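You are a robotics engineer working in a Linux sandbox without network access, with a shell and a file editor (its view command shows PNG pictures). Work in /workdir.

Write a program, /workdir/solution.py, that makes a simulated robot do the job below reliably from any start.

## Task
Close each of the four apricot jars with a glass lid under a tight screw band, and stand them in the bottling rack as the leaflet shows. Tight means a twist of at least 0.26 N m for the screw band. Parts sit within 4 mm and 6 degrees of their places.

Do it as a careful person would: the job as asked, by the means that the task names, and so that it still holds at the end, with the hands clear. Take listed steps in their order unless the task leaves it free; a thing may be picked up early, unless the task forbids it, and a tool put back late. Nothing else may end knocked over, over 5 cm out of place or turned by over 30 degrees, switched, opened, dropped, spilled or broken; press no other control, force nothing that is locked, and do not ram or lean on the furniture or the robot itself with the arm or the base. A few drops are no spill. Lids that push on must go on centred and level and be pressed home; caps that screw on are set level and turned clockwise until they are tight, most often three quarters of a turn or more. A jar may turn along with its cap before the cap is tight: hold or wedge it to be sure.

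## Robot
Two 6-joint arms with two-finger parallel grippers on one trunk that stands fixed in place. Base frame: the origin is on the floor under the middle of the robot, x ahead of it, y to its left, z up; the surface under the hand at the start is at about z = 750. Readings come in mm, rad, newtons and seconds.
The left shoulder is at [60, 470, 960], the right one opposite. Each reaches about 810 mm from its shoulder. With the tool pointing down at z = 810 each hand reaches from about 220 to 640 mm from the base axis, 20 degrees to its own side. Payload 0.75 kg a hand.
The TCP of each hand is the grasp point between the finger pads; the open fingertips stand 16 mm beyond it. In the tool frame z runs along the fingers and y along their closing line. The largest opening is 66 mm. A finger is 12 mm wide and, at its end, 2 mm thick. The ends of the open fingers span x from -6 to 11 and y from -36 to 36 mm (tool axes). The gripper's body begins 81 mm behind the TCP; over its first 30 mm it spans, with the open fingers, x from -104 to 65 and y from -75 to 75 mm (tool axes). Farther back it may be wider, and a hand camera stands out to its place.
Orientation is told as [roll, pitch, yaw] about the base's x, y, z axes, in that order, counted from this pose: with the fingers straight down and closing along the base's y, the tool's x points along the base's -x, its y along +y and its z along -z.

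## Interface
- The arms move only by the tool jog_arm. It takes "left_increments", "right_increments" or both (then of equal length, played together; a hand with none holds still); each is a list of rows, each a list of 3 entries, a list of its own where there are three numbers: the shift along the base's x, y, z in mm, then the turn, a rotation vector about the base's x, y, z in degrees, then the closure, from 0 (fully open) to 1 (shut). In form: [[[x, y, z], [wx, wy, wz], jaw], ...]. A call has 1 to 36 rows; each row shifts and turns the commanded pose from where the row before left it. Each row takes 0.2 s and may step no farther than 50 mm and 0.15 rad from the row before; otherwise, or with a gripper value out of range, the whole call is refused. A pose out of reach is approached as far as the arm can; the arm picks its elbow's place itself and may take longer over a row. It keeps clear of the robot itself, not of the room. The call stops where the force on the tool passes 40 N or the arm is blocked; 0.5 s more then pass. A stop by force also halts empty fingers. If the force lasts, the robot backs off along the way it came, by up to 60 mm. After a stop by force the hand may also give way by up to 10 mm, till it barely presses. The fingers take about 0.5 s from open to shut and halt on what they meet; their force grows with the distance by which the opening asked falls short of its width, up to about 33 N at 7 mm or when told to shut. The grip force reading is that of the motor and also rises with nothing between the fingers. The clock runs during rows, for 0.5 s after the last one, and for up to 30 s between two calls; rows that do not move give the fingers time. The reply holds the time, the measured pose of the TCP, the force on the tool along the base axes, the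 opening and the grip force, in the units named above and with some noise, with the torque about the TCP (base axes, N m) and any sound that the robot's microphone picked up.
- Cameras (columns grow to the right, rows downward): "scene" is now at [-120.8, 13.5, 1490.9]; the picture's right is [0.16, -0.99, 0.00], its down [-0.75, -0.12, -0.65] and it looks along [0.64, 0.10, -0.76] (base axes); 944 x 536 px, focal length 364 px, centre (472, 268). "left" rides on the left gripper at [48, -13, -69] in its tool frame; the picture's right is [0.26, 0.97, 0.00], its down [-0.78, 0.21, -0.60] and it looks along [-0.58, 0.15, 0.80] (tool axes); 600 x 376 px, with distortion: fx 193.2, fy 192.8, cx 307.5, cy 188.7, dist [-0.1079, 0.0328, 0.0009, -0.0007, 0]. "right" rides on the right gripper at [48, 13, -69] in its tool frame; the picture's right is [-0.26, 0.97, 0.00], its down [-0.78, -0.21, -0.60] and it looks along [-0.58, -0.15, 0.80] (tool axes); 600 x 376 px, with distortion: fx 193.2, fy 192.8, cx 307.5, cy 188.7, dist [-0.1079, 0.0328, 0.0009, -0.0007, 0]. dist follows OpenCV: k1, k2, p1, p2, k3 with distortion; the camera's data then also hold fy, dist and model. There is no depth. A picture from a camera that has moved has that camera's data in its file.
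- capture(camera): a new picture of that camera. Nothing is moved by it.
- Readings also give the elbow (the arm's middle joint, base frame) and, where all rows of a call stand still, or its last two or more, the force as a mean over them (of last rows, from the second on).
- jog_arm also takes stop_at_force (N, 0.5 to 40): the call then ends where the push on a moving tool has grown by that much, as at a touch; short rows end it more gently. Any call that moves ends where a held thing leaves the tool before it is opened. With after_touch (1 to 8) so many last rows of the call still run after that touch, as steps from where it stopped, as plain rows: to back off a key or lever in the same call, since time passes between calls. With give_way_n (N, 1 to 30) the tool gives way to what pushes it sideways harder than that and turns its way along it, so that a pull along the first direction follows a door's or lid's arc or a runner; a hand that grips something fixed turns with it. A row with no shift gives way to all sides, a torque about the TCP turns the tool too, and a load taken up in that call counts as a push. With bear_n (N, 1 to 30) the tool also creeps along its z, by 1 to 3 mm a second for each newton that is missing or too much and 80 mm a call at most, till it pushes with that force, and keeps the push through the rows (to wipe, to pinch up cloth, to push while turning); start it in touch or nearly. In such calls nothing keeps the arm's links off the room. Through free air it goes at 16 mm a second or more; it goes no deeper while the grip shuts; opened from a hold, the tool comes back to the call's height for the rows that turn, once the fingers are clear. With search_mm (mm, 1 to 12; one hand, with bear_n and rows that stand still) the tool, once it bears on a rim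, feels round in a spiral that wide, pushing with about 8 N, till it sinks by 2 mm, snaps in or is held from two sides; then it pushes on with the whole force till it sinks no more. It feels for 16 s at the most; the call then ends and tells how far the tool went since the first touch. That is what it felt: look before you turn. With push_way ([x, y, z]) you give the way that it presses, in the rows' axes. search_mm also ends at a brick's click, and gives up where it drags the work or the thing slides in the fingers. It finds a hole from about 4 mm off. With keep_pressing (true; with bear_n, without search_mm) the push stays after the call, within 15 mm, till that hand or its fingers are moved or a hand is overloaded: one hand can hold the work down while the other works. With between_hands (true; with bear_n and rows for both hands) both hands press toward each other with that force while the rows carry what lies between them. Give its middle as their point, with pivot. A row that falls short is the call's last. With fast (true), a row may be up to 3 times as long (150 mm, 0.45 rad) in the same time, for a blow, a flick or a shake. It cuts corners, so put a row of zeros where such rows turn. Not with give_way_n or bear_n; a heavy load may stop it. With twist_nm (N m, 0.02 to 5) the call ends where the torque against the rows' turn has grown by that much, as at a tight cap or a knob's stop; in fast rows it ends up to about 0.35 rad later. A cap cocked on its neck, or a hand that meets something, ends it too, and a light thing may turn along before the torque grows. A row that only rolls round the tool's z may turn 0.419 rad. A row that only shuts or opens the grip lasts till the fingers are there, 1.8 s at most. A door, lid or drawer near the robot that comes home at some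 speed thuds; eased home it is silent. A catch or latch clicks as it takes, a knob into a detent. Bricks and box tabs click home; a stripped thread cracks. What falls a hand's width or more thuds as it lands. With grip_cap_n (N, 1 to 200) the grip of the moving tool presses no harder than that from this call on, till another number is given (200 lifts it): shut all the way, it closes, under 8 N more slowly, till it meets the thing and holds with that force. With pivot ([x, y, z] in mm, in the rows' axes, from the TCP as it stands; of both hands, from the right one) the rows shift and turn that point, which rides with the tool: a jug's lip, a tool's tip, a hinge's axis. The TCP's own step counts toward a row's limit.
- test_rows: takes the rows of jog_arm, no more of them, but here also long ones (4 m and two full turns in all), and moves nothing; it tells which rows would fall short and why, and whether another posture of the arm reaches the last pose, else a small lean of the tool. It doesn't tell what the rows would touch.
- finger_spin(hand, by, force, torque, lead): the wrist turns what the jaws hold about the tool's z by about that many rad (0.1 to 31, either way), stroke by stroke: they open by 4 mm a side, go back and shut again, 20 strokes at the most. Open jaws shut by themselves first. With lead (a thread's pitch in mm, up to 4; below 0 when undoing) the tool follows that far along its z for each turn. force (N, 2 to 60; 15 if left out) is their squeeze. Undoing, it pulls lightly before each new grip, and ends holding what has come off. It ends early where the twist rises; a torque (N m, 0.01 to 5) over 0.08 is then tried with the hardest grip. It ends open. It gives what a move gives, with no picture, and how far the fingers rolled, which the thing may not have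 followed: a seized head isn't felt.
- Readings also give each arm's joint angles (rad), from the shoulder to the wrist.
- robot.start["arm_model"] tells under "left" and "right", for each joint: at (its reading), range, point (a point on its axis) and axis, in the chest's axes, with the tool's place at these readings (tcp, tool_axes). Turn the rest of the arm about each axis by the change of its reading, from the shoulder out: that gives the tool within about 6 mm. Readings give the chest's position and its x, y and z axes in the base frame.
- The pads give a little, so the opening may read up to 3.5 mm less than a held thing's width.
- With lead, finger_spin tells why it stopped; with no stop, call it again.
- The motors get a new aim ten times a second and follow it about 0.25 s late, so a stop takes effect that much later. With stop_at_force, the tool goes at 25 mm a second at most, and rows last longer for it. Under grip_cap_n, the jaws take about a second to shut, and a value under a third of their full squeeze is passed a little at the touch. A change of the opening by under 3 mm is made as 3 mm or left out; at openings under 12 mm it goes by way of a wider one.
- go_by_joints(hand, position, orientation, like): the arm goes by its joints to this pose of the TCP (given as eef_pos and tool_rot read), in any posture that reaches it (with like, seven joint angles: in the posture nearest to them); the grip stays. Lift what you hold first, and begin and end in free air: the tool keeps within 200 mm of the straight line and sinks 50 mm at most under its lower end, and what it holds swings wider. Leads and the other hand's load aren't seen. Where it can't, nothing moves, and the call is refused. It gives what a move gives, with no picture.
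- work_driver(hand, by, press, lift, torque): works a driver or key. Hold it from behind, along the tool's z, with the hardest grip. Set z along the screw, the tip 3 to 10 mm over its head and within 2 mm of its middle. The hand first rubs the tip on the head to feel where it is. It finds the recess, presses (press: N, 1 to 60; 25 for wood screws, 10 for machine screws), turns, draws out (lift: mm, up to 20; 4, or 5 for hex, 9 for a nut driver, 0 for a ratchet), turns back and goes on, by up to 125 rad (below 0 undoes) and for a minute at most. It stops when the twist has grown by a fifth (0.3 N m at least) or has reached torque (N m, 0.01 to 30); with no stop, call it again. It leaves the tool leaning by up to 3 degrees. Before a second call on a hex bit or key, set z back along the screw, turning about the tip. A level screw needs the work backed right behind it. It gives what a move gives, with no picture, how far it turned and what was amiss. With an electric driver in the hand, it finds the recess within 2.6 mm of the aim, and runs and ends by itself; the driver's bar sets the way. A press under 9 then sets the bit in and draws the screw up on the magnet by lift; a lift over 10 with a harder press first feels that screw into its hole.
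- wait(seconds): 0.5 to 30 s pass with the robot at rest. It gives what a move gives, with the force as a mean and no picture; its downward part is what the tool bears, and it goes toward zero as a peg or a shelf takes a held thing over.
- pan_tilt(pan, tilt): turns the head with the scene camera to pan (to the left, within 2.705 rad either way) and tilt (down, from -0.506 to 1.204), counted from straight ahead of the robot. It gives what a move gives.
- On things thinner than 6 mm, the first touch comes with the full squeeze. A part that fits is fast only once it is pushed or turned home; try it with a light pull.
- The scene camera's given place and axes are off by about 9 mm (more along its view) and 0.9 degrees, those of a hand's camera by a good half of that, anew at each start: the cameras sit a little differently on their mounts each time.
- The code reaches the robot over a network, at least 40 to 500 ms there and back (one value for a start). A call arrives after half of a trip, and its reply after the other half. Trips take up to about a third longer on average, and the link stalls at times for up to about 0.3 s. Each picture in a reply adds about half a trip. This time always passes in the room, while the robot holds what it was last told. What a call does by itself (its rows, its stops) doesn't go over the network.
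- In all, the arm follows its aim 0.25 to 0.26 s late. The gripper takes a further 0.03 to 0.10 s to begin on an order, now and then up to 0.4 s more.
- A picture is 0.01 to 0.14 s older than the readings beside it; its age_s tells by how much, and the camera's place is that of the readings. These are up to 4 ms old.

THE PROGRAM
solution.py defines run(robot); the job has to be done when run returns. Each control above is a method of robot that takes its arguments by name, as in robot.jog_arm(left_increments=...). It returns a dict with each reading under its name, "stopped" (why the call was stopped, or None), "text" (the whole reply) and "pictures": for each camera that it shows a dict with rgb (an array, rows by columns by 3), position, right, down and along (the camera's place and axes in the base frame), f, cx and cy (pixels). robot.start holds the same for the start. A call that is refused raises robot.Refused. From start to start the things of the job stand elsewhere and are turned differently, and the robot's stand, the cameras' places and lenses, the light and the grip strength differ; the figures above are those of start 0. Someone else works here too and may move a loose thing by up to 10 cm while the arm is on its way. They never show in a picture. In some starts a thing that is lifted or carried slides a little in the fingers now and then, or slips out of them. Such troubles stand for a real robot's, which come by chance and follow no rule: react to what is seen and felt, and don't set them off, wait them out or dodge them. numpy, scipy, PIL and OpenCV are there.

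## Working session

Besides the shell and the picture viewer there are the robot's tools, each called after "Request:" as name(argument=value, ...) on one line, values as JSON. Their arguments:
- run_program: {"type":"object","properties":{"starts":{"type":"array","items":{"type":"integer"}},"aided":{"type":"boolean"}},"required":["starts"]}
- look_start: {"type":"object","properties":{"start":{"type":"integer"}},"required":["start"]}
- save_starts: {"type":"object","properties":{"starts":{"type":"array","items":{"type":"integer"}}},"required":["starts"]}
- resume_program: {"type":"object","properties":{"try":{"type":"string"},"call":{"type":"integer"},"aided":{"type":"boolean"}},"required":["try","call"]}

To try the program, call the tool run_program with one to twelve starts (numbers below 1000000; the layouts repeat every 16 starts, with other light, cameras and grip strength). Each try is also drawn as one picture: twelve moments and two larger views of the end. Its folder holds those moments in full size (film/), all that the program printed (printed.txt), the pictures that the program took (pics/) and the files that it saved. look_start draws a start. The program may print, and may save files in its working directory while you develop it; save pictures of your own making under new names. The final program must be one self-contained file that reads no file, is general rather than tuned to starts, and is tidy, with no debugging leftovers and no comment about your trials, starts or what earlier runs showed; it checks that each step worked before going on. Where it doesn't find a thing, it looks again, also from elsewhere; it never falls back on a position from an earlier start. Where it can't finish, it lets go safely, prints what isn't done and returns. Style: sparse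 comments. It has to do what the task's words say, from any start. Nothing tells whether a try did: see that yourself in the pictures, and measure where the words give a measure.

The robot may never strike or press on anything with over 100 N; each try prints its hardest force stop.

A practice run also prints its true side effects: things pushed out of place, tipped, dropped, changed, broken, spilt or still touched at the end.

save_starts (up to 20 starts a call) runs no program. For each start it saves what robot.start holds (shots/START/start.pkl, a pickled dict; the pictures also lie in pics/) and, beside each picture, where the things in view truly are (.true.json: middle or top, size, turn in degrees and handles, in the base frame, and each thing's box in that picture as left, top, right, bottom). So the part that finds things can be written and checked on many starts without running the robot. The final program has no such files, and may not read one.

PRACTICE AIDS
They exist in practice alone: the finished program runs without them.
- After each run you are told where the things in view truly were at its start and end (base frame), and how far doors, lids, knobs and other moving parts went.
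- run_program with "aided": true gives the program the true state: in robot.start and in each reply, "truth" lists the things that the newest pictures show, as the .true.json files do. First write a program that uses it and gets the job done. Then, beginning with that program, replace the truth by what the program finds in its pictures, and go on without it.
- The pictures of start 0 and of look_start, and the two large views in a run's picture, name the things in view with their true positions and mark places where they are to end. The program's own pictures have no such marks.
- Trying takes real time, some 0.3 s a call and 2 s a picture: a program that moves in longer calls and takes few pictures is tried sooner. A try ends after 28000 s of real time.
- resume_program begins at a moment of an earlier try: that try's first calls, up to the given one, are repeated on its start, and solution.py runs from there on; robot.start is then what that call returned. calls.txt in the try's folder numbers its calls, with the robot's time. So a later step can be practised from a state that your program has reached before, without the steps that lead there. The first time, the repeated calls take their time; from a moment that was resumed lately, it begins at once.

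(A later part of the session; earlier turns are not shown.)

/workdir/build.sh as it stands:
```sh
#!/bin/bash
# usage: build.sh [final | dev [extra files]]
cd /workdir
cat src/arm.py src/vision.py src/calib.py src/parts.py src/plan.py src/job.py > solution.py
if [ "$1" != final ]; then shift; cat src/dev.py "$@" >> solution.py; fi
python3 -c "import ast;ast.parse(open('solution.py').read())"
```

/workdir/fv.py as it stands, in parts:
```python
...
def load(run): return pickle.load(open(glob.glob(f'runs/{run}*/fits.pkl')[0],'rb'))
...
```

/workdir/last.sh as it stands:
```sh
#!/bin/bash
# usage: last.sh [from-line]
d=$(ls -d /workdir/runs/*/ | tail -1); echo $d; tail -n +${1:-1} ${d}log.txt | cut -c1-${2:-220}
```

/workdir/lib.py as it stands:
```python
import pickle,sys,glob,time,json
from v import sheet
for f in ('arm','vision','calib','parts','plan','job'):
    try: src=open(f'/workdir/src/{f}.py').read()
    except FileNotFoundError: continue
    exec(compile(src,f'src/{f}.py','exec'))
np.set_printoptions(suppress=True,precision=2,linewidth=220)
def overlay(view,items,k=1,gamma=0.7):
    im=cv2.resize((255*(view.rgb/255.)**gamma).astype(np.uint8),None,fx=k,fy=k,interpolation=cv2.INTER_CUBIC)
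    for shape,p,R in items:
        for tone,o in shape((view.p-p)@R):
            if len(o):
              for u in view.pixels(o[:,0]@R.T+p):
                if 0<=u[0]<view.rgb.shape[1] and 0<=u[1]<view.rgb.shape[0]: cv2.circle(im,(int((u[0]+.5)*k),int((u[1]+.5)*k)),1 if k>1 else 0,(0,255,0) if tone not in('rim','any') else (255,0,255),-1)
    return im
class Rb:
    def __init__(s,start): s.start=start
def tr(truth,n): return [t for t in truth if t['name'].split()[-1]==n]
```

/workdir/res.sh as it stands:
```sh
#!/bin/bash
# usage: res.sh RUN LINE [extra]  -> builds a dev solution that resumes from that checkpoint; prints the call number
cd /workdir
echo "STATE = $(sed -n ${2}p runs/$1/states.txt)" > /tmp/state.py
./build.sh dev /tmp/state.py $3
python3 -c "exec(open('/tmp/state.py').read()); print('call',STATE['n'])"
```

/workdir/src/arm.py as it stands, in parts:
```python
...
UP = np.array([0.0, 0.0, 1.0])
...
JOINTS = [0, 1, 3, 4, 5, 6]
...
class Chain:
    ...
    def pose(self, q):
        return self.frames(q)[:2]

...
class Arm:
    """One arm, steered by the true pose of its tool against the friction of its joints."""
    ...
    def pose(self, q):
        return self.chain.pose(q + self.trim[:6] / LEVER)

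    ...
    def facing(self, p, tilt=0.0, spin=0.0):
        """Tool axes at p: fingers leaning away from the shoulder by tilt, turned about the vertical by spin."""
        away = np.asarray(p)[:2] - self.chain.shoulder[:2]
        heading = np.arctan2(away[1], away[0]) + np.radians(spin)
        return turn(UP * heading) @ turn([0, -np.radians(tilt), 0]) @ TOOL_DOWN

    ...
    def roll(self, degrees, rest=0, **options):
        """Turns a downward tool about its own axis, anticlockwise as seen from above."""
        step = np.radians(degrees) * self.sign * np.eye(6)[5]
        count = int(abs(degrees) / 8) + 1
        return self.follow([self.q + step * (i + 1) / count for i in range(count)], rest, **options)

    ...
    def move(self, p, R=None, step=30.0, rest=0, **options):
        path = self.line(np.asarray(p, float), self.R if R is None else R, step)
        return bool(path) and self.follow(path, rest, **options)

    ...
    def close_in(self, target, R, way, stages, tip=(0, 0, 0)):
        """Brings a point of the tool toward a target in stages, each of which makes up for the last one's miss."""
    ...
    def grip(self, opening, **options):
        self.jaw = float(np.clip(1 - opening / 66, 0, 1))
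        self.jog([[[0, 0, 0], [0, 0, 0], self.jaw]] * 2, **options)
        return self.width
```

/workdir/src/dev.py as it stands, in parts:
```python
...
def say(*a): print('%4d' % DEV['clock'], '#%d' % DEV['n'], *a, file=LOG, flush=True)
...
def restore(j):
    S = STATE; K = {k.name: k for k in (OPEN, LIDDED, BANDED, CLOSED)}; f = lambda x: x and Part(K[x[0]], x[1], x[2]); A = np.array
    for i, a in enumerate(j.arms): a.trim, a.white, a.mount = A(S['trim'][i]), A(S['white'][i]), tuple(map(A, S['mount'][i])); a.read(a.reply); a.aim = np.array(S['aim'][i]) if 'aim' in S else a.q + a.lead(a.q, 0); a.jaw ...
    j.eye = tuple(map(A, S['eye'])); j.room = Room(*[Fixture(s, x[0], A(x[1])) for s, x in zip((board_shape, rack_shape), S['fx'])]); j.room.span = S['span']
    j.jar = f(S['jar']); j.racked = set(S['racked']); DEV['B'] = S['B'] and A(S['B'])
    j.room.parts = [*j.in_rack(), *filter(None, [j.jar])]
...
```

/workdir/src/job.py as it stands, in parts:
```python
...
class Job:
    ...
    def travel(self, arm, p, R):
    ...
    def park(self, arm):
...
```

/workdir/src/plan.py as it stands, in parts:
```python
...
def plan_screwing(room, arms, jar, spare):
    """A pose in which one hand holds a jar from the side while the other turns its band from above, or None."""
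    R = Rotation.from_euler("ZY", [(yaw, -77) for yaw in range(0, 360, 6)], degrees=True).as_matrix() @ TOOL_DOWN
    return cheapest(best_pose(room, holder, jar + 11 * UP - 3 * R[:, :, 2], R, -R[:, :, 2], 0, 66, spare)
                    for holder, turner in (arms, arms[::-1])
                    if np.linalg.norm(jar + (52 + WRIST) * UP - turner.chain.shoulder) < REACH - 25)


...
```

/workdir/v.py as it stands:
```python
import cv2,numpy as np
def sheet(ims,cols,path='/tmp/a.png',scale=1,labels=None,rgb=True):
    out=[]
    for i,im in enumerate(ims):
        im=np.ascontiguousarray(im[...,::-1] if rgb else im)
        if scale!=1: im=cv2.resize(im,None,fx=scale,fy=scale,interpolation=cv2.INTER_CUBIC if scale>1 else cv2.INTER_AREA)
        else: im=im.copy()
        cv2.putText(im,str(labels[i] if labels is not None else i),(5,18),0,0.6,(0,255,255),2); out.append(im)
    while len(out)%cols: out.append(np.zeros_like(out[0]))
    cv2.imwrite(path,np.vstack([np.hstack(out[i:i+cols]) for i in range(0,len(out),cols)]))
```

```bash
cd /workdir; grep -v survey runs/042_start48/log.txt | cut -c1-190 | head -70
```

```text
  88 #78 prepared [array([-2.9, -1. ,  1.3,  6.4, -0.5, -2.2, -2.7,  0.7, -2.1,  0.6,  1.8,  0.1]), array([-2. , -0.1, -1.4,  7. , -2.2,  2.3,  4.4,  0.3, -9.1,  0.2, -1.7,  0.2])] [2.1 2.2 
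  88 #79 pick open jar [655.9 -58.  804. ] T0 s1.02 jar err [ 1.8 -0.6 -0. ] T0 y72
 106 #82   inspect r open jar [655.4 -58.1 804. ] T0 s1.19 jar err [ 1.3 -0.7  0. ] T0 y72 change 0.5
 109 #84   inspect r open jar [655.  -58.4 804. ] T0 s1.19 jar err [ 0.8 -0.9  0. ] T0 y72 change 0.6
 116 #88   closed in r miss [0.8 0.1 0.8] lag [ 0.1  0.5 -0.8] lean 48
 117 #89   grip r 57.0 [653.1 -60.4 819.1]
 119 #91   hold r w57.0 [10.2  0.3  7.9] [-42.7  -0.3] open jar [634.3 -72.8 838.8] T1 s0.80 jar err [-2.8 -3.3  2.8] T1 y72
 125 #96   hold r w57.0 [10.2  0.7  7.9] [-42.7  -0.3] open jar [315.9   1.7 871.5] T1 s0.79 jar err [-3.1 -2.9  0.5] T1 y93
 132 #99   lowered r -2 miss [-0.7 -1.4 16.9] lag [ 0.3  0.1 -5. ] lean 48
 135 #102   inspect r open jar [318.3   1.4 792. ] T0 s1.35 jar err [-1.7 -2.2  0. ] T0 y93 change 2.3
 139 #105 pick glass lid [ 398.6 -311.3  772. ] T0 s1.70 lid err [-2.3 -0.2  0. ] T0 y-3
 146 #109   inspect r glass lid [ 449.4 -384.5  772. ] T0 s1.51 lid err [-2.6  1.6  0. ] T0 y-8 change 89.1
 148 #112   inspect r glass lid [ 451.7 -386.9  772. ] T0 s1.69 lid err [-0.3 -0.9  0. ] T0 y-8 change 3.4
 151 #114   inspect r glass lid [ 451.4 -387.   772. ] T0 s1.55 lid err [-0.6 -1.   0. ] T0 y-8 change 0.3
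 155 #117   closed in r miss [ 0.8 -0.1  0.3] lag [-0.   0.2 -0.8] lean 0
 156 #118   grip r 32.3 [ 452.8 -387.2  791.2]
 158 #120   hold r w32.3 [ 0.  -0.3 18.7] [0.1 0.1] glass lid [ 451.5 -387.5  807.8] T0 s1.47 lid err [-0.5 -0.5 -0.2] T1 y-8
 164 #125   hold r w32.0 [-0.1 -0.4 18.7] [0.1 0.1] glass lid [328.   19.  897.8] T20 s1.55 lid err [ 1.  -0.6 -1.2] T20 y39
 164 #125   inspect r open jar [320.    2.2 792. ] T0 s1.23 jar err [-0.  -1.4  0. ] T0 y93 change 1.8
 170 #129   lowered r -1 miss [-0.  -0.1  1.3] lag [-0.4  0.  -1.2] lean 0
 173 #132   cover r off [ 0.1  1.2 42.8] glass lid [320.    3.4 834.8] T2 s1.71 lid err [ 1.1 -0.2 -3.2] T0 y41 | jar err [-0.  -1.4  0. ] T0 y93
 176 #135 pick screw band [381.7 274.6 771. ] T0 s1.63 band err [-0.5  0.8 -0. ] T0 y-125
 182 #138   inspect l screw band [381.7 273.2 771. ] T0 s1.61 band err [-0.5 -0.6 -0. ] T0 y-125 change 1.4
 184 #140   inspect l screw band [381.9 273.  771. ] T0 s1.57 band err [-0.3 -0.8 -0. ] T0 y-125 change 0.3
 188 #143   closed in l miss [ 0.6 -0.3  0. ] lag [-0.2 -0.5  0.6] lean 0
 190 #144   grip l 56.0 [382.1 272.6 782.6]
 191 #146   hold l w56.0 [ 0.6  0.9 10.7] [ 2. -0.] screw band [381.5 273.3 806.5] T2 s1.45 band err [ 0.3 -0.5  0.5] T1 y-125
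 196 #150   hold l w56.0 [ 0.7  1.  10.7] [ 1.9 -0. ] screw band [331.3 -13.9 903.8] T18 s1.47 band err [ 1.3 -1.5  0.8] T17 y-156
 196 #150   inspect l jar with a lid [319.6   2.6 792. ] T0 s1.43 jar err [-0.4 -1.   0. ] T0 y93 change 0.6
 203 #154   lowered l -1 miss [ 0.8 -0.5  2. ] lag [-0.4  0.9 -3.4] lean 2
 206 #157   cover l off [ 1.3 -0.2 46.1] screw band [320.9   2.4 838.1] T3 s1.66 band err [ 0.9 -1.2  0.1] T0 y-157 | jar err [-0.4 -1.   0. ] T0 y93
 218 #165   cover r off [ 2.5  1.9 49.7] screw band [322.1   4.5 841.7] T11 s1.15 band err [2.2 0.9 3.7] T0 y-157 | jar err [-0.4 -1.   0. ] T0 y93
 225 #169   closed in r miss [ 0.4  0.3 -0.2] lag [ 0.8  0.7 -0. ] lean 77
 226 #170   grip r 56.6 [321.9   2.3 803.5]
 231 #174   cover l off [-3.6  0.5 47.2] screw band [318.6   5.1 839.2] T4 s1.64 band err [-1.4 -0.5  1.2] T0 y-156 | jar err [ 2.2 -0.1  0. ] T0 y93
 236 #177   closed in l miss [-0.   0.   0.5] lag [-0.1 -0.3 -1.9] lean 0
 238 #178   grip l 54.4 [319.1   5.3 849.3]
 242 #180    reply jog_arm stopped in row 14 (left hand): the torque grew by the amount asked; the commanded pose is  []
 242 #180   roll -120: -95.1 lag 0.0 [321.8   5.4 848.2] Tz -0.04 Fz 1.5 band err [-2.4 -1.5 -5. ] T1 y110 jar err [-2.4 -0.5  0. ] T1 y93
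 243 #181   roll -2: -1.0 lag -1.1 [321.    5.8 848.3] Tz 0.05 Fz -2.5 band err [-1.4 -1.5 -5. ] T1 y109 jar err [-0.4 -1.5  0. ] T1 y94
 245 #182   roll -4: -1.8 lag -2.3 [321.3   5.7 848.1] Tz 0.36 Fz 6.4 band err [-1.4 -1.5 -5. ] T1 y107 jar err [-0.4 -1.5  0. ] T1 y93
 246 #183   roll -6: -4.0 lag -2.0 [321.4   6.  848.2] Tz 0.35 Fz -1.3 band err [-1.4 -1.5 -5. ] T1 y103 jar err [-1.4 -1.5 -1. ] T1 y93
 248 #184   roll -18: -16.6 lag -1.6 [321.1   5.7 848.3] Tz 0.27 Fz -0.5 band err [-1.4 -2.5 -5. ] T1 y87 jar err [-0.4 -1.5 -1. ] T1 y93
 255 #188   grip l 54.4 [320.6   5.4 854.2]
 260 #190   roll -120: -118.7 lag -1.4 [321.6   4.3 852.6] Tz 0.24 Fz -0.7 band err [-2.4 -0.5 -4. ] T1 y-31 jar err [-2.4 -0.5 -1. ] T1 y93
 267 #194   grip l 32.0 [320.7   3.6 862.4]
 267 #194 !! TROUBLE in screw the fingers missed the band
 267 #194 hands off
 286 #207    refused go_by_joints it found no way there; nothing moved
 293 #213   cover r off [ 4.   1.7 48. ] screw band [322.6   6.7 840. ] T14 s1.26 band err [2.7 1.1 5. ] T0 y-30 | jar err [-1.4 -0.5  0. ] T0 y93
 300 #217   closed in r miss [-0.1 -0.  -0.8] lag [ 0.1 -0.1  0.1] lean 77
 302 #218   grip r 56.6 [322.3   4.2 803. ]
 306 #222   cover l off [-4.2  0.4 44. ] screw band [318.4   7.1 836. ] T4 s1.70 band err [-0.5  0.5  1. ] T0 y-30 | jar err [2.7 0.1 0. ] T0 y93
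 312 #225   closed in l miss [-0.8 -0.4  0.1] lag [ 0.4 -0.  -0.9] lean 0
 313 #226   grip l 55.0 [318.9   6.9 848.7]
 317 #228    reply jog_arm stopped in row 14 (left hand): the torque grew by the amount asked; the commanded pose is  []
 317 #228   roll -120: -92.0 lag 0.0 [322.1   8.1 847.6] Tz -0.07 Fz 0.0 band err [-1.5 -1.5 -3. ] T1 y-125 jar err [-1.5 -0.5  0. ] T1 y93
 318 #229   roll -2: -0.9 lag -1.2 [322.    8.  847.6] Tz 0.03 Fz 0.4 band err [-1.5 -1.5 -3. ] T1 y-126 jar err [-1.5 -0.5  0. ] T1 y93
 320 #230   roll -4: -3.3 lag -0.7 [321.9   8.  847.6] Tz 0.05 Fz -0.1 band err [-0.5 -1.5 -3. ] T1 y-130 jar err [-0.5 -1.5  0. ] T1 y93
 321 #231   roll -6: -4.8 lag -1.3 [321.9   8.  847.6] Tz 0.12 Fz 0.0 band err [-0.5 -1.5 -3. ] T1 y-134 jar err [-0.5 -1.5 -1. ] T1 y93
 322 #232   roll -19: -16.7 lag -2.3 [320.7   8.3 847.7] Tz 0.45 Fz 1.9 band err [ 0.5 -3.5 -3. ] T2 y-151 jar err [ 0.5 -1.5 -1. ] T2 y93
 329 #236   grip l 54.7 [320.7   7.1 854. ]
 334 #238   roll -120: -118.3 lag -1.8 [320.6   6.7 852.2] Tz 0.44 Fz -0.7 band err [-2.5 -0.5 -1. ] T1 y91 jar err [-2.5 -0.5  0. ] T1 y93
 341 #242   grip l 32.0 [320.9   4.8 862. ]
 341 #242 !! TROUBLE in screw the fingers missed the band
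 341 #242 hands off
 366 #258   cover r off [ 4.4  0.5 46.2] screw band [322.8   7.6 838.2] T12 s1.22 band err [2.9 1.  5.2] T0 y91 | jar err [-1.5  0.5  0. ] T0 y93
 373 #262   closed in r miss [ 0.5 -0.3  1.1] lag [0.9 1.1 0.2] lean 77
 374 #263   grip r 56.6 [323.6   4.5 804.9]
 379 #267   cover l off [-4.   0.2 41.5] screw band [318.9   7.8 833.5] T5 s1.68 band err [-1.1  0.2  0.5] T0 y91 | jar err [2.9 0.  0. ] T0 y93
```

```bash
cd /workdir; cat > mv.py <<'E'
from lib import *
run,side,a,b=sys.argv[1],sys.argv[2],int(sys.argv[3]),int(sys.argv[4])
d=glob.glob(f'runs/{run}*')[0]; M=pickle.load(open(d+'/moves.pkl','rb'))
st=pickle.load(open(f'shots/{int(d.split("start")[1])%16}/start.pkl','rb')); arm=Arm(Rb(st),{'l':'left','r':'right'}[side])
np.set_printoptions(precision=1,suppress=True,linewidth=200)
for m in M:
    if m['side'][0]==side and a<=m['n']<=b: print(m['n'],'%.1f'%m['t'],'aim',arm.chain.pose(m['aim'])[0],'at',arm.chain.pose(m['q'])[0],'e',np.round((m['aim']-m['q'])*1000).astype(int),'q',np.round(np.degrees(m['q'])).astype(int),'w%.0f'%m['w'],'F',np.array(m['F']),'Tz',m['T'][2],'STOP'*m['stopped'])
E
python3 mv.py 042_start48 l 177 194; python3 mv.py 042_start48 r 93 101
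```

```text
177 236.6 aim [316.8   1.4 850.9] at [317.4   3.6 849. ] e [ 2 -2 -2  4 -4 -3] q [ 62  43  65  -2  72 161] w66 F [ 0.4 -0.9  2.3] Tz 0.01 
178 238.3 aim [316.8   1.4 850.9] at [317.9   3.8 848.8] e [ 2  0 -7  5  2 -3] q [ 62  42  65  -2  72 161] w54 F [1.1 0.3 7.8] Tz -0.01 
179 239.2 aim [316.6   1.5 849.7] at [317.9   3.8 848.7] e [ 2 -3  3  5 -9 -3] q [ 62  43  65  -2  72 161] w54 F [ 2.4 -3.7 10.9] Tz 0.0 
180 242.5 aim [316.8   1.5 849.7] at [320.8   4.  847.6] e [  12   -4    0   -9    2 -436] q [61 43 66 -1 71 66] w54 F [ 2.1 -3.9  1.5] Tz -0.04 STOP
181 243.9 aim [320.8   4.  847.6] at [320.    4.4 847.7] e [ -2   0   1   2  -5 -19] q [61 43 66 -1 71 65] w54 F [-0.8  3.4 -2.5] Tz 0.05 
182 245.4 aim [320.8   4.  847.6] at [320.3   4.3 847.5] e [ -2   1  -2   3  -1 -40] q [61 42 66 -2 71 63] w54 F [ 4.1 -5.9  6.4] Tz 0.36 
183 246.8 aim [320.8   3.9 847.6] at [320.4   4.6 847.6] e [  2   1  -1  -7  -2 -36] q [61 42 66 -1 71 59] w54 F [ 1.8 -0.1 -1.3] Tz 0.35 
184 248.0 aim [320.8   3.9 847.6] at [320.2   4.2 847.6] e [  2   1  -2  -9  -1 -28] q [61 42 66 -1 71 43] w54 F [ 2.  -0.6 -0.5] Tz 0.27 
185 248.8 aim [320.8   3.9 847.6] at [320.3   4.1 847.5] e [ 2  0 -1 -9 -1  3] q [61 42 66 -1 71 43] w54 F [ 2.5 -3.8  0.8] Tz 0.0 
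186 250.4 aim [320.8   3.9 847.6] at [320.2   4.  847.4] e [  3   1  -2 -13   0   4] q [61 42 66 -1 71 42] w66 F [0.2 1.1 0.2] Tz 0.03 
187 254.0 aim [320.6   4.  847.6] at [319.7   4.3 853.7] e [-10  -7  34  24 -49 -19] q [ 62  43  64  -3  74 162] w66 F [-4.8  8.9  0.1] Tz -0.06 
188 255.7 aim [320.6   4.  847.6] at [319.5   3.9 853.7] e [-11 -13  44  24 -60 -21] q [ 62  43  63  -3  75 162] w54 F [-6.3  9.9 -0.8] Tz -0.02 
189 256.5 aim [321.1   3.3 855.5] at [319.    4.5 854.4] e [-11 -21  35  24 -48 -23] q [ 62  44  61  -3  77 162] w54 F [-5.   8.9 -6.7] Tz 0.0 
190 260.1 aim [321.3   3.3 855.5] at [320.7   2.9 851.9] e [  2 -10   7 -10  -4 -24] q [61 44 63 -1 74 44] w54 F [ 4.2 -5.  -0.7] Tz 0.24 
191 260.9 aim [321.3   3.3 855.5] at [320.7   2.9 851.9] e [  2 -10   7 -10  -4   3] q [61 44 63 -1 74 44] w54 F [ 1.  -2.7 -0.8] Tz 0.01 
192 262.2 aim [321.3   3.3 855.5] at [320.8   2.9 852. ] e [  2 -10   7 -10  -4   3] q [61 44 63 -1 74 44] w66 F [-0.8  0.4  0. ] Tz 0.02 
193 265.8 aim [321.1   3.3 855.5] at [320.5   3.1 862. ] e [-10 -10  41  24 -52 -13] q [ 62  44  61  -3  77 162] w66 F [-5.3  9.2  0.1] Tz -0.01 
194 267.0 aim [321.1   3.3 855.5] at [319.6   2.2 861.9] e [-12 -12  44  22 -55 -16] q [ 62  44  61  -3  77 162] w32 F [-0.3  1.2  3.2] Tz 0.0 
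93 122.8 aim [627.8 -65.  921.9] at [624.3 -69.  874.1] e [  1 -68   2  10 -10  -9] q [ 34  49  60   8  26 -15] w57 F [12.   8.8 -3.6] Tz 0.03 
94 124.5 aim [315.5   3.8 917.9] at [315.8  -0.  890.1] e [  3 -51   4 -60 -13  59] q [ 62  20 110 -16   3  13] w57 F [ 2.4  7.6 -4.7] Tz -0.05 
95 125.6 aim [313.6   2.2 861.1] at [312.2   0.3 880.1] e [   1   49    9  482  -75 -484] q [ 62  21 111 -19   1  17] w57 F [-0.8  0.3  0.3] Tz 0.02 
97 128.5 aim [315.    1.4 825.3] at [313.9   0.4 843. ] e [ -1  49   5  21 -69 -24] q [ 62  27 111  -2  -5  -1] w57 F [0.8 0.9 0.2] Tz 0.02 
98 130.5 aim [315.3   6.  810.4] at [313.6   0.9 825.2] e [  2  52 -12  14 -63 -15] q [ 62  29 112  -2  -8  -1] w57 F [-1.6 -3.8 -0.8] Tz 0.0 
99 132.6 aim [314.8   5.5 802.3] at [312.6  -1.3 815.8] e [  3  53 -16  14 -66 -16] q [ 62  30 112  -2  -9  -1] w57 F [-1.9 -3.   0.2] Tz 0.02 
100 133.8 aim [314.8   5.5 802.3] at [312.5  -0.  816.4] e [  3  52 -14  39 -64 -30] q [ 62  30 112  -4  -9   0] w66 F [-2.6 -3.8  1.5] Tz -0.02 
101 135.2 aim [299.6 -23.1 901.1] at [303.7 -13.8 885.5] e [  -1  -61   46  169  -11 -169] q [ 62  18 115 -17  -1  14] w66 F [ 3.   5.9 -3.7] Tz -0.02 
```

```bash
cd /workdir; cat > /tmp/an.py <<'E'
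import sys; sys.path.insert(0,'/workdir')
from lib import *
np.set_printoptions(precision=0,suppress=True,linewidth=200)
for d in sorted(glob.glob('runs/042*')):
    M=pickle.load(open(d+'/moves.pkl','rb')); st=pickle.load(open(f'shots/{int(d.split("start")[1])%16}/start.pkl','rb'))
    for side in ('left','right'):
        arm=Arm(Rb(st),side); L=[m for m in M if m['side']==side]; last=-9
        for a,b in zip(L,L[1:]):
            dq=b['q']-a['q']
            if np.abs(dq).max()<0.01 or b['stopped']: continue
            e=(b['aim']-b['q'])*1000
            if (abs(e[4])>35 or e[1]>25 or abs(e[2])>35) :
                if b['n']-last>3 and b['n']<330: print(d[-2:],side[0],b['n'],'dq',dq*1000,'e',e,'q',np.degrees(b['q']),arm.chain.pose(b['q'])[0],'F',np.array(b['F']),b['load'])
                last=b['n']
E
python3 /tmp/an.py; cat runs/042_start48/calls.txt | sed -n '93,101p' | cut -c1-300
```

```text
48 l 24 dq [ -72.   90. -456.    2.  367. 2267.] e [ -1.  20. -65.   1.  32.   7.] q [ 51.  51.  18.  -0. 111.   1.] [ 404.   39. 1011.] F [-6.  7. -2.] 0
48 l 187 dq [  13.    8.  -35.  -37.   50. 2090.] e [-10.  -7.  34.  24. -49. -19.] q [ 62.  43.  64.  -3.  74. 162.] [320.   4. 854.] F [-5.  9.  0.] 0
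48 l 193 dq [  12.   -0.  -33.  -34.   48. 2062.] e [-10. -10.  41.  24. -52. -13.] q [ 62.  44.  61.  -3.  77. 162.] [320.   3. 862.] F [-5.  9.  0.] 0
48 l 197 dq [  14.  -22. -249.   -5.  277.   12.] e [-11. -73.  75.  27. -69. -15.] q [ 63.  42.  46.  -3.  93. 163.] [316.  -5. 948.] F [-1.  1. -4.] 0
48 l 235 dq [  17.    4.  -28.  -41.   36. 2075.] e [-11.  -5.  32.  27. -43. -20.] q [ 62.  43.  64.  -3.  74. 162.] [320.   6. 854.] F [-5.  9.  1.] 0
48 l 241 dq [  15.    1.  -34.  -38.   39. 2049.] e [-12.  -9.  37.  27. -44. -19.] q [ 62.  43.  62.  -3.  76. 162.] [321.   4. 861.] F [-4.  8.  0.] 0
48 l 280 dq [  10.    3.  -25.  -41.   24. 2089.] e [ -7.  -3.  26.  26. -38. -22.] q [ 62.  42.  65.  -3.  73. 162.] [319.   7. 854.] F [-5.  8.  1.] 0
48 l 298 dq [   0.  -35. -212.  -18.  244.   16.] e [ -5. -63.  44.  17. -38. -14.] q [ 63.  41.  50.  -2.  90. 163.] [313.  -7. 944.] F [-1.  1. -4.] 0
48 r 95 dq [  2.  18.  16. -59. -40.  60.] e [   1.   49.    9.  482.  -75. -484.] q [ 62.  21. 111. -19.   1.  17.] [312.   0. 880.] F [-1.  0.  0.] 0.25
49 r 94 dq [  -5.   42.   27. -536.  -61.  534.] e [    8.    94.    42. -2140.   137.  2147.] q [ 60.  13. 114. -47.   2.  49.] [322. -19. 936.] F [ 1.  0. -1.] 0.25
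49 r 235 dq [  10.   17.  -33.  -17.   40. 1695.] e [-11. -16.  33.  20. -39.  17.] q [ 61.  46.  62.  -0.  76. 160.] [319.  -6. 835.] F [-4. -8. -4.] 0
49 r 273 dq [  6. -21.   7.   8.   0.  -6.] e [  8.  19.  18.   1.  45. -34.] q [59. 43. 44.  3. 91. 79.] [332.  12. 950.] F [-1.  4.  8.] 0
49 r 279 dq [-6. -1. -6.  1. 11.  6.] e [ 21.  34.  42.   7. 110. -88.] q [59. 43. 43.  3. 88. 82.] [348.  23. 966.] F [2. 4. 4.] 0
50 l 102 dq [  -2.   55.   20. -294.   67.  297.] e [    4.    43.    17. -1935.   -23.  1940.] q [  50.    3.  135.  149.   -3. -147.] [323. 166. 877.] F [-1. -2.  0.] 0.25
50 l 135 dq [  -1.   50.   36.   -1. -112.   -2.] e [  4.  40.   3.  -0. -22.   6.] q [ 29.   5. 130.   3.  43. -29.] [325. 315. 841.] F [-9.  7. 35.] 0.25
50 l 254 dq [   9.    8.  -34.  -23.   51. 2000.] e [ -8. -10.  37.  27. -51. -17.] q [ 61.  33.  82.   5.  65. 158.] [284.  39. 855.] F [-4.  5.  1.] 0
50 l 264 dq [  21.    2.  -23.  -38.   31. 2020.] e [-10.  -3.  25.  27. -37. -19.] q [ 61.  34.  80.   5.  68. 158.] [283.  37. 858.] F [-4.  6.  0.] 0
50 l 281 dq [  11.   10.  -39.  -24.   52. 2049.] e [-10.  -9.  36.  27. -50. -29.] q [ 59.  35.  77.   8.  71. 159.] [285.  38. 863.] F [-1.  2.  1.] 0
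51 r 198 dq [  10.   17.  -32.  -19.   45. 1543.] e [-13. -18.  33.  27. -46.  69.] q [ 62.  46.  64.  -3.  74. 150.] [316.  -8. 829.] F [ -7. -10.  -4.] 0
51 r 211 dq [  -27.     7.   -34.    38.    39. -2055.] e [ 19.  -6.  34. -22. -42.  15.] q [61. 45. 62. -1. 76. 33.] [322.  -9. 840.] F [ -2. -11.   1.] 0
51 r 222 dq [  27.   19.  -48.  -16.   50. 1647.] e [-28. -20.  48.  18. -48.  51.] q [ 63.  47.  58.  -2.  80. 150.] [312.  -1. 844.] F [-7. -6. -1.] 0
93 122.8 s jog_arm
94 124.5 s go_by_joints
95 125.6 s jog_arm
96 126.0 s capture
97 128.5 s jog_arm
98 130.5 s jog_arm
99 132.6 s jog_arm
100 133.8 s jog_arm
101 135.2 s jog_arm
```

```bash
cd /workdir; cat > solution.py <<'E'
def run(robot):
    print([l for l in robot.start['text'].split('\n') if not l.startswith(('left_','right_','chest','head'))], list(robot.start))
E
```

```text
(no output)
```

Request:
resume_program(try="042_start48", call=95, aided=true)

```text
start 48: the program ran to its end; ended at 126 s after 0 calls; force stops 0; side effects: ww bottling jar2 is still touched; ww bottling jar2 does not stay where it was left; picture: runs/043_start48/film.png
truly, at the start (base frame, mm): apricot preserve jar middle [492.0, 302.0, 804.0], turned -167.0 degrees; glass jar lid middle [521.0, 137.0, 772.0], turned 156.0 degrees; apricot preserve jar middle [652.0, -60.0, 804.0], turned 72.0 degrees; glass jar lid middle [398.0, -313.0, 772.0], turned -3.0 degrees; apricot preserve jar middle [420.0, 106.0, 804.0], turned -159.0 degrees; glass jar lid middle [441.0, 184.0, 772.0], turned -3.0 degrees; apricot preserve jar middle [434.0, -220.0, 804.0], turned 111.0 degrees; glass jar lid middle [501.0, -313.0, 772.0], turned 86.0 degrees; screw band middle [580.0, 270.0, 771.0], turned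 -90.0 degrees; screw band middle [682.0, -205.0, 768.0], turned 56.0 degrees; screw band middle [381.0, 272.0, 771.0], turned -125.0 degrees; screw band middle [664.0, -331.0, 771.0], turned -120.0 degrees; bottling rack middle [505.0, -60.0, 784.0], turned -90.0 degrees; bottling board middle [520.0, -60.0, 756.0], turned -90.0 degrees
truly, at the end (base frame, mm): apricot preserve jar middle [492.0, 302.0, 804.0], turned -167.0 degrees; glass jar lid middle [521.0, 137.0, 772.0], turned 156.0 degrees; apricot preserve jar middle [317.0, 3.0, 871.0], turned 93.0 degrees; glass jar lid middle [398.0, -313.0, 772.0], turned -3.0 degrees; apricot preserve jar middle [420.0, 106.0, 804.0], turned -159.0 degrees; glass jar lid middle [441.0, 184.0, 772.0], turned -3.0 degrees; apricot preserve jar middle [434.0, -220.0, 804.0], turned 111.0 degrees; glass jar lid middle [501.0, -313.0, 772.0], turned 86.0 degrees; screw band middle [580.0, 270.0, 771.0], turned -90.0 degrees; screw band middle [682.0, -205.0, 768.0], turned 56.0 degrees; screw band middle [381.0, 272.0, 771.0], turned -125.0 degrees; screw band middle [664.0, -331.0, 771.0], turned -120.0 degrees; bottling rack middle [505.0, -60.0, 784.0], turned -90.0 degrees; bottling board middle [520.0, -60.0, 756.0], turned -90.0 degrees
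['clock: 125.6', "right hand out of reach, approached as far as the arm can: row 1 (row 1: the arm can't take that pose from this posture; short by 8.0 mm and 0.0 rad)", "right joints allow a turn about the tool's z of: [3.316, -5.934]"] ['stopped', 'text', 'clock', 'left_eef_pos', 'left_tool_rot', 'left_wrist_force', 'left_wrist_torque', 'left_grip_width', 'left_finger_force', 'left_joint angles', 'left_elbow', 'right_eef_pos', 'right_tool_rot', 'right_wrist_force', 'right_wrist_torque', 'right_grip_width', 'right_finger_force', 'right_joint angles', 'right_elbow', 'right hand out of reach, approached as far as the arm can', "right joints allow a turn about the tool's z of", 'chest position', 'chest axes', 'head pan, tilt', 'truth', 'pictures', 'arm_model']
```

Request:
resume_program(try="042_start48", call=187, aided=true)

```text
start 48: the program ran to its end; ended at 254 s after 0 calls; force stops 0; side effects: ww bottling jar2 is still touched; picture: runs/044_start48/film.png
truly, at the start (base frame, mm): apricot preserve jar middle [492.0, 302.0, 804.0], turned -167.0 degrees; glass jar lid middle [521.0, 137.0, 772.0], turned 156.0 degrees; apricot preserve jar middle [652.0, -60.0, 804.0], turned 72.0 degrees; glass jar lid middle [398.0, -313.0, 772.0], turned -3.0 degrees; apricot preserve jar middle [420.0, 106.0, 804.0], turned -159.0 degrees; glass jar lid middle [441.0, 184.0, 772.0], turned -3.0 degrees; apricot preserve jar middle [434.0, -220.0, 804.0], turned 111.0 degrees; glass jar lid middle [501.0, -313.0, 772.0], turned 86.0 degrees; screw band middle [580.0, 270.0, 771.0], turned -90.0 degrees; screw band middle [682.0, -205.0, 768.0], turned 56.0 degrees; screw band middle [381.0, 272.0, 771.0], turned -125.0 degrees; screw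 band middle [664.0, -331.0, 771.0], turned -120.0 degrees; bottling rack middle [505.0, -60.0, 784.0], turned -90.0 degrees; bottling board middle [520.0, -60.0, 756.0], turned -90.0 degrees
truly, at the end (base frame, mm): apricot preserve jar middle [492.0, 302.0, 804.0], turned -167.0 degrees; glass jar lid middle [521.0, 137.0, 772.0], turned 156.0 degrees; apricot preserve jar middle [318.0, 5.0, 793.0], turned 93.0 degrees; glass jar lid middle [319.0, 5.0, 839.0], turned 41.0 degrees; apricot preserve jar middle [420.0, 106.0, 804.0], turned -159.0 degrees; glass jar lid middle [441.0, 184.0, 772.0], turned -3.0 degrees; apricot preserve jar middle [434.0, -220.0, 804.0], turned 111.0 degrees; glass jar lid middle [501.0, -313.0, 772.0], turned 86.0 degrees; screw band middle [580.0, 270.0, 771.0], turned -90.0 degrees; screw band middle [682.0, -205.0, 768.0], turned 56.0 degrees; screw band middle [319.0, 5.0, 837.0], turned 87.0 degrees; screw band middle [664.0, -331.0, 771.0], turned -120.0 degrees; bottling rack middle [505.0, -60.0, 784.0], turned -90.0 degrees; bottling board middle [520.0, -60.0, 756.0], turned -90.0 degrees
['clock: 254.0', "left joints allow a turn about the tool's z of: [5.76, -0.175]"] ['stopped', 'text', 'clock', 'left_eef_pos', 'left_tool_rot', 'left_wrist_force', 'left_wrist_torque', 'left_grip_width', 'left_finger_force', 'left_joint angles', 'left_elbow', 'right_eef_pos', 'right_tool_rot', 'right_wrist_force', 'right_wrist_torque', 'right_grip_width', 'right_finger_force', 'right_joint angles', 'right_elbow', "left joints allow a turn about the tool's z of", 'chest position', 'chest axes', 'head pan, tilt', 'truth', 'pictures', 'arm_model']
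```

```bash
cd /workdir; python3 - <<'E'
from lib import *
d='runs/042_start48'; M=pickle.load(open(d+'/moves.pkl','rb'))
st=pickle.load(open('shots/0/start.pkl','rb')); print(st['arm_model']['left'])
np.set_printoptions(precision=0,suppress=True,linewidth=200)
for m in M:
    if m['side']=='left' and 175<=m['n']<=197: print(m['n'],'aim-raw',(m['aim']-m['raw'])*1000,'q-raw',(m['q']-m['raw'])*1000,'raw',m['raw']*1000,m['F'],m['T'])
for m in M:
    if m['side']=='right' and 175<=m['n']<=194: print(m['n'],'aim-raw',(m['aim']-m['raw'])*1000,m['F'],m['T'])
E
```

```text
{'at': [0.94544, 0.4866, 0.0, 1.16169, 0.00052, 1.50727, 0.9437], 'range': [[-3.05433, 3.05433], [-1.81514, 1.22173], [0.0, 0.0], [0.03491, 3.10669], [-3.05433, 3.05433], [-1.8326, 2.19911], [-3.05433, 3.05433]], 'point': [[60.0, 470.0, -48.0], [60.0, 470.0, 0.0], [60.0, 470.0, 0.0], [172.9, 313.6, 237.3], [289.6, 151.9, 221.9], [348.0, 71.1, 214.1], [347.1, 72.2, 109.4]], 'axis': [[0.0, 0.0, -1.0], [0.8108, 0.5854, 0.0], [0.0, 0.0, 0.0], [0.8108, 0.5854, 0.0], [-0.5836, 0.8083, 0.0773], [0.8107, 0.5854, -0.0006], [0.0085, -0.0109, 0.9999]], 'slides': [False, False, False, False, False, False, False], 'tcp': [346.4, 73.3, 14.4], 'tool_axes': [[-1.0, 0.001, 0.0078], [0.0011, 0.9999, 0.0109], [-0.0077, 0.0109, -0.9999]]}
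175 aim-raw [ 4. -2. -7. -2.  2.  4.] q-raw [-0. -3.  1.  1. -1.  0.] raw [1075.  716. 1112.  -30. 1311. 2806.] [-0.1, -0.7, 3.4] [0.14, 0.14, 0.02]
176 aim-raw [ 2. -1. -8. -3.  4.  1.] q-raw [-1. -0.  0.  1. -0.  1.] raw [1079.  730. 1131.  -30. 1276. 2810.] [1.4, -2.8, 2.3] [0.12, 0.1, 0.02]
177 aim-raw [ 2. -2. -3.  4. -2. -2.] q-raw [ 0. -0. -0.  1.  2.  1.] raw [1079.  744. 1138.  -37. 1257. 2810.] [0.4, -0.9, 2.3] [0.14, 0.07, 0.01]
178 aim-raw [ 2. -2. -5.  4.  0. -2.] q-raw [-0. -2.  2. -0. -2.  0.] raw [1079.  744. 1140.  -37. 1255. 2810.] [1.1, 0.3, 7.8] [0.17, 0.14, -0.01]
179 aim-raw [  2.  -6.   6.   4. -12.  -2.] q-raw [-0. -2.  3. -0. -3.  0.] raw [1079.  744. 1140.  -37. 1255. 2810.] [2.4, -3.7, 10.9] [0.23, 0.13, 0.0]
180 aim-raw [  11.   -4.   -1.   -9.    2. -437.] q-raw [-1. -0. -1.  1.  1. -1.] raw [1070.  742. 1147.  -24. 1241. 1152.] [2.1, -3.9, 1.5] [0.16, 0.22, -0.04]
181 aim-raw [ -3.  -0.   1.   3.  -2. -19.] q-raw [-1.  0.  0.  1.  2.  0.] raw [1072.  742. 1145.  -26. 1244. 1134.] [-0.8, 3.4, -2.5] [-0.16, 0.01, 0.05]
182 aim-raw [ -3.  -0.  -1.   3.  -1. -38.] q-raw [-1. -1.  0. -1. -1.  2.] raw [1072.  742. 1147.  -26. 1243. 1101.] [4.1, -5.9, 6.4] [0.2, 0.45, 0.36]
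183 aim-raw [  1.  -0.  -1.  -6.  -1. -35.] q-raw [-1. -1. -0.  0.  1.  0.] raw [1068.  742. 1147.  -17. 1243. 1033.] [1.8, -0.1, -1.3] [-0.51, 0.44, 0.35]
184 aim-raw [  3.  -0.  -1.  -9.  -1. -29.] q-raw [ 1. -1.  1. -1. -1. -1.] raw [1066.  742. 1147.  -14. 1243.  744.] [2.0, -0.6, -0.5] [-0.32, 0.4, 0.27]
185 aim-raw [ 3. -0. -1. -7. -1.  2.] q-raw [ 1. -0. -0.  1. -1. -1.] raw [1066.  742. 1147.  -16. 1243.  744.] [2.5, -3.8, 0.8] [0.13, 0.28, 0.0]
186 aim-raw [  3.  -0.  -1. -11.   1.   2.] q-raw [-0. -1.  1.  1.  0. -3.] raw [1066.  742. 1147.  -12. 1241.  744.] [0.2, 1.1, 0.2] [-0.02, -0.01, 0.03]
187 aim-raw [-10.  -7.  34.  24. -48. -17.] q-raw [ 0. -0.  0. -0.  1.  2.] raw [1079.  749. 1112.  -47. 1290. 2829.] [-4.8, 8.9, 0.1] [-0.17, -0.1, -0.06]
188 aim-raw [-10. -12.  43.  24. -58. -22.] q-raw [ 1.  1. -1.  0.  1. -1.] raw [1079.  754. 1103.  -47. 1300. 2834.] [-6.3, 9.9, -0.8] [-0.18, -0.07, -0.02]
189 aim-raw [-11. -23.  38.  24. -50. -22.] q-raw [ 0. -2.  3. -0. -1.  0.] raw [1080.  773. 1066.  -47. 1344. 2834.] [-5.0, 8.9, -6.7] [-0.15, -0.24, 0.0]
190 aim-raw [  3. -11.   8.  -9.  -3. -24.] q-raw [ 1. -1.  1.  0.  1. -0.] raw [1066.  761. 1096.  -14. 1297.  763.] [4.2, -5.0, -0.7] [-0.15, 0.32, 0.24]
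191 aim-raw [  3. -11.   6.  -9.  -3.   3.] q-raw [ 1. -1. -1.  0.  1. -0.] raw [1066.  761. 1098.  -14. 1297.  763.] [1.0, -2.7, -0.8] [-0.28, 0.13, 0.01]
192 aim-raw [  3. -11.   6.  -9.  -5.   3.] q-raw [ 1. -1. -1.  0. -0. -0.] raw [1066.  761. 1098.  -14. 1299.  763.] [-0.8, 0.4, 0.0] [-0.13, -0.04, 0.02]
193 aim-raw [-10. -11.  41.  24. -53. -14.] q-raw [ 0. -1.  0. -1. -0. -1.] raw [1079.  761. 1063.  -47. 1347. 2826.] [-5.3, 9.2, 0.1] [-0.07, -0.08, -0.01]
194 aim-raw [-11. -13.  46.  22. -55. -17.] q-raw [ 1. -1.  1. -0. -0. -1.] raw [1080.  763. 1058.  -45. 1349. 2829.] [-0.3, 1.2, 3.2] [0.13, 0.11, 0.0]
195 aim-raw [-11. -13.  46.  22. -55. -17.] q-raw [ 1. -1.  1. -0. -0. -1.] raw [1080.  763. 1058.  -45. 1349. 2829.] [-0.7, 1.7, 3.4] [0.12, 0.1, -0.02]
196 aim-raw [-11. -13.  46.  22. -55. -17.] q-raw [ 1. -0.  0. -0.  0.  1.] raw [1080.  763. 1058.  -45. 1349. 2829.] [-1.8, 2.7, 0.3] [0.15, 0.06, 0.03]
197 aim-raw [-10. -74.  76.  28. -69. -14.] q-raw [ 1. -1.  1.  1. -1.  1.] raw [1094.  742.  808.  -51. 1627. 2841.] [-1.3, 1.2, -4.0] [-0.13, -0.12, 0.01]
175 aim-raw [ 1. -6. -6.  0. -3.  1.] [-1.5, -4.3, 4.8] [0.12, 0.09, 0.06]
176 aim-raw [ 1. -6. -5.  0. -3.  1.] [-2.0, -3.5, 6.0] [0.07, 0.08, 0.1]
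177 aim-raw [ 1. -6. -5.  0. -3.  1.] [-2.6, -3.9, 4.1] [0.07, 0.08, 0.07]
178 aim-raw [ 1. -6. -5.  0. -3. -1.] [-1.9, -3.9, 3.9] [0.12, 0.07, 0.12]
179 aim-raw [ 1. -6. -5.  0. -3. -1.] [-1.6, -5.4, 5.3] [0.06, 0.07, 0.1]
180 aim-raw [ 1. -8. -5.  0. -3. 29.] [0.7, 1.5, 0.5] [-0.21, -0.29, -0.06]
181 aim-raw [-0. -8. -5.  2. -1. 20.] [-0.5, 0.5, 0.7] [-0.15, -0.17, -0.02]
182 aim-raw [-0. -8. -5.  0. -1. 22.] [-0.3, 0.2, 0.2] [0.07, -0.37, -0.27]
183 aim-raw [-0. -8. -5. -2.  1. 25.] [-1.0, -0.4, 0.0] [0.35, -0.43, -0.29]
184 aim-raw [-2. -8. -5. -3.  1. 23.] [-1.3, 1.0, -0.8] [0.31, -0.46, -0.31]
185 aim-raw [-2. -8. -5. -3.  1. 23.] [-0.9, -1.2, -1.8] [0.16, -0.27, -0.01]
186 aim-raw [-0. -8. -5. -3.  1. 18.] [-0.7, -1.1, 0.7] [0.0, -0.09, 0.0]
187 aim-raw [-0. -8. -5. -3.  1. 13.] [-0.8, -0.9, 0.3] [0.0, -0.05, 0.02]
188 aim-raw [-0. -8. -5. -5.  1.  9.] [-0.4, -0.1, 0.3] [0.08, -0.01, 0.0]
189 aim-raw [-2. -8. -3. -5.  3.  4.] [-0.7, 1.4, 2.8] [-0.21, 0.15, -0.11]
190 aim-raw [-0. -8. -5. -5.  1. 18.] [-2.1, -1.2, -0.7] [0.28, -0.35, -0.26]
191 aim-raw [-0. -8. -5. -5.  1. 18.] [0.1, -0.4, -1.0] [0.33, -0.17, -0.05]
192 aim-raw [-0. -8. -5. -5.  1. 13.] [-0.4, -0.5, -0.6] [0.06, -0.08, -0.05]
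193 aim-raw [ 1. -8. -5. -5.  1. 11.] [-0.9, -0.8, 0.0] [0.06, -0.1, 0.0]
194 aim-raw [ 1. -8. -5. -3.  1. 13.] [0.2, -1.6, -0.2] [0.05, -0.15, 0.02]
```

```bash
cd /workdir; cat > /tmp/ex.py <<'E'
def show(arm,tag):
    raw=np.array(arm.reply[arm.side+'_joint angles'])[JOINTS]; r=arm.reply
    say(tag,'e',np.round((arm.aim-raw)*1000).astype(int),'q6 %.0f'%np.degrees(raw[5]),arm.p,'F',r[arm.side+'_wrist_force'],'T',r[arm.side+'_wrist_torque'],[l for l in r['text'].split('\n') if not l.startswith(('clock','left_','right_','chest','head','left joints','right joints'))])
def work(j):
    restore(j); L,Rt=j.arms; jar=np.array([320,0,792.])
    R=L.facing(jar,0,160); j.travel(L,jar+100*UP,R); L.close_in(jar+57*UP,R,UP,(22,10,0)); show(L,'start')
    for d in (-60,-60,120): L.roll(d,rest=2); show(L,'free %d'%d)
    L.roll(-120,twist_nm=0.5); show(L,'twist .5'); L.roll(np.degrees(2.8-L.q[5]),rest=2); show(L,'back')
    L.roll(-120,twist_nm=0.03); show(L,'twist .03')
    for d in (-60,-50,110): L.roll(d,rest=2); show(L,'after %d'%d)
    j.park(L)
    hold=plan_screwing(j.room,j.arms[::-1],jar,[]); say('holder',hold.arm.side); H=hold.arm; T=H.partner
    j.travel(H,hold.p+60*hold.way+10*UP,hold.R); H.close_in(hold.p,hold.R,hold.way,(24,8,0)); H.grip(58)
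    for z in (57,50):
        R=T.facing(jar,0,160*T.sign); j.travel(T,jar+100*UP,R); T.close_in(jar+z*UP,R,UP,(22,10,0)); show(T,'z%d'%z)
        for k in range(15): T.roll(-20*T.sign,rest=1); show(T,'roll'); say('          holder e',np.round((H.aim-H.q)*1000).astype(int))
        T.move(T.p+45*UP)
Job.work=work
E
./res.sh 042_start48 1 /tmp/ex.py
```

```text
call 78
```

Request:
resume_program(try="042_start48", call=78, aided=true)

```text
start 48: the program ran to its end; ended at 109 s after 8 calls; force stops 0; side effects: none; picture: runs/045_start48/film.png
truly, at the start (base frame, mm): apricot preserve jar middle [492.0, 302.0, 804.0], turned -167.0 degrees; glass jar lid middle [521.0, 137.0, 772.0], turned 156.0 degrees; apricot preserve jar middle [652.0, -60.0, 804.0], turned 72.0 degrees; glass jar lid middle [398.0, -313.0, 772.0], turned -3.0 degrees; apricot preserve jar middle [420.0, 106.0, 804.0], turned -159.0 degrees; glass jar lid middle [441.0, 184.0, 772.0], turned -3.0 degrees; apricot preserve jar middle [434.0, -220.0, 804.0], turned 111.0 degrees; glass jar lid middle [501.0, -313.0, 772.0], turned 86.0 degrees; screw band middle [580.0, 270.0, 771.0], turned -90.0 degrees; screw band middle [682.0, -205.0, 768.0], turned 56.0 degrees; screw band middle [381.0, 272.0, 771.0], turned -125.0 degrees; screw band middle [664.0, -331.0, 771.0], turned -120.0 degrees; bottling rack middle [505.0, -60.0, 784.0], turned -90.0 degrees; bottling board middle [520.0, -60.0, 756.0], turned -90.0 degrees
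truly, at the end (base frame, mm): apricot preserve jar middle [492.0, 302.0, 804.0], turned -167.0 degrees; apricot preserve jar middle [652.0, -60.0, 804.0], turned 72.0 degrees; glass jar lid middle [398.0, -313.0, 772.0], turned -3.0 degrees; apricot preserve jar middle [420.0, 106.0, 804.0], turned -159.0 degrees; glass jar lid middle [441.0, 184.0, 772.0], turned -3.0 degrees; apricot preserve jar middle [434.0, -220.0, 804.0], turned 111.0 degrees; glass jar lid middle [501.0, -313.0, 772.0], turned 86.0 degrees; screw band middle [580.0, 270.0, 771.0], turned -90.0 degrees; screw band middle [682.0, -205.0, 768.0], turned 56.0 degrees; screw band middle [381.0, 272.0, 771.0], turned -125.0 degrees; screw band middle [664.0, -331.0, 771.0], turned -120.0 degrees; bottling rack middle [505.0, -60.0, 784.0], turned -90.0 degrees; bottling board middle [520.0, -60.0, 756.0], turned -90.0 degrees; khaki shorts middle [541.0, -573.0, 783.0], its own corners (two of the hem, then the upper outer ends) [[551.0, -528.0, 751.0], [422.0, -537.0, 751.0], [423.0, -641.0, 756.0], [571.0, -667.0, 752.0]], the middle of its top edge [465.0, -594.0, 751.0], 18% lying open
FAILED AttributeError("'NoneType' object has no attribute 'p'")
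```

```bash
cd /workdir; ./last.sh 1 220 | grep -v "  roll " | sed 's/^ *[0-9]* #[0-9]* //' | awk '/holder e/{printf "%s\n",$0; next}{printf "\n%s",$0}' | sed 's/  */ /g' | grep -v '^$'
```

```text
/workdir/runs/045_start48/
 closed in l miss [ 0.5 -0.2 1. ] lag [-1.4 -0.5 -1.7] lean 0
start e [ 5 -3 -3 0 -1 3] q6 161 [320.5 -0.2 850. ] F [1.6, -2.2, 2.6] T [0.17, 0.04, -0.01] []
AttributeError("'NoneType' object has no attribute 'p'") [('run', 1603), ('run', 1532), ('work', 1625), ('<lambda>', 1580)]
end
```

```bash
cd /workdir; sed -i 's/jar=np.array(\[320,0,792.\])/jar=np.array([320,0,792.]); j.jar=Part(BANDED,jar)/' /tmp/ex.py; ./res.sh 042_start48 1 /tmp/ex.py
```

```text
call 78
```

Request:
resume_program(try="042_start48", call=78, aided=true)

```text
start 48: the program ran to its end; ended at 221 s after 69 calls; force stops 0; side effects: none; picture: runs/046_start48/film.png
truly, at the start (base frame, mm): apricot preserve jar middle [492.0, 302.0, 804.0], turned -167.0 degrees; glass jar lid middle [521.0, 137.0, 772.0], turned 156.0 degrees; apricot preserve jar middle [652.0, -60.0, 804.0], turned 72.0 degrees; glass jar lid middle [398.0, -313.0, 772.0], turned -3.0 degrees; apricot preserve jar middle [420.0, 106.0, 804.0], turned -159.0 degrees; glass jar lid middle [441.0, 184.0, 772.0], turned -3.0 degrees; apricot preserve jar middle [434.0, -220.0, 804.0], turned 111.0 degrees; glass jar lid middle [501.0, -313.0, 772.0], turned 86.0 degrees; screw band middle [580.0, 270.0, 771.0], turned -90.0 degrees; screw band middle [682.0, -205.0, 768.0], turned 56.0 degrees; screw band middle [381.0, 272.0, 771.0], turned -125.0 degrees; screw band middle [664.0, -331.0, 771.0], turned -120.0 degrees; bottling rack middle [505.0, -60.0,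 784.0], turned -90.0 degrees; bottling board middle [520.0, -60.0, 756.0], turned -90.0 degrees
truly, at the end (base frame, mm): apricot preserve jar middle [492.0, 302.0, 804.0], turned -167.0 degrees; glass jar lid middle [521.0, 137.0, 772.0], turned 156.0 degrees; apricot preserve jar middle [652.0, -60.0, 804.0], turned 72.0 degrees; glass jar lid middle [398.0, -313.0, 772.0], turned -3.0 degrees; apricot preserve jar middle [420.0, 106.0, 804.0], turned -159.0 degrees; glass jar lid middle [441.0, 184.0, 772.0], turned -3.0 degrees; apricot preserve jar middle [434.0, -220.0, 804.0], turned 111.0 degrees; glass jar lid middle [501.0, -313.0, 772.0], turned 86.0 degrees; screw band middle [580.0, 270.0, 771.0], turned -90.0 degrees; screw band middle [682.0, -205.0, 768.0], turned 56.0 degrees; screw band middle [381.0, 272.0, 771.0], turned -125.0 degrees; screw band middle [664.0, -331.0, 771.0], turned -120.0 degrees; bottling rack middle [505.0, -60.0, 784.0], turned -90.0 degrees; bottling board middle [520.0, -60.0, 756.0], turned -90.0 degrees
```

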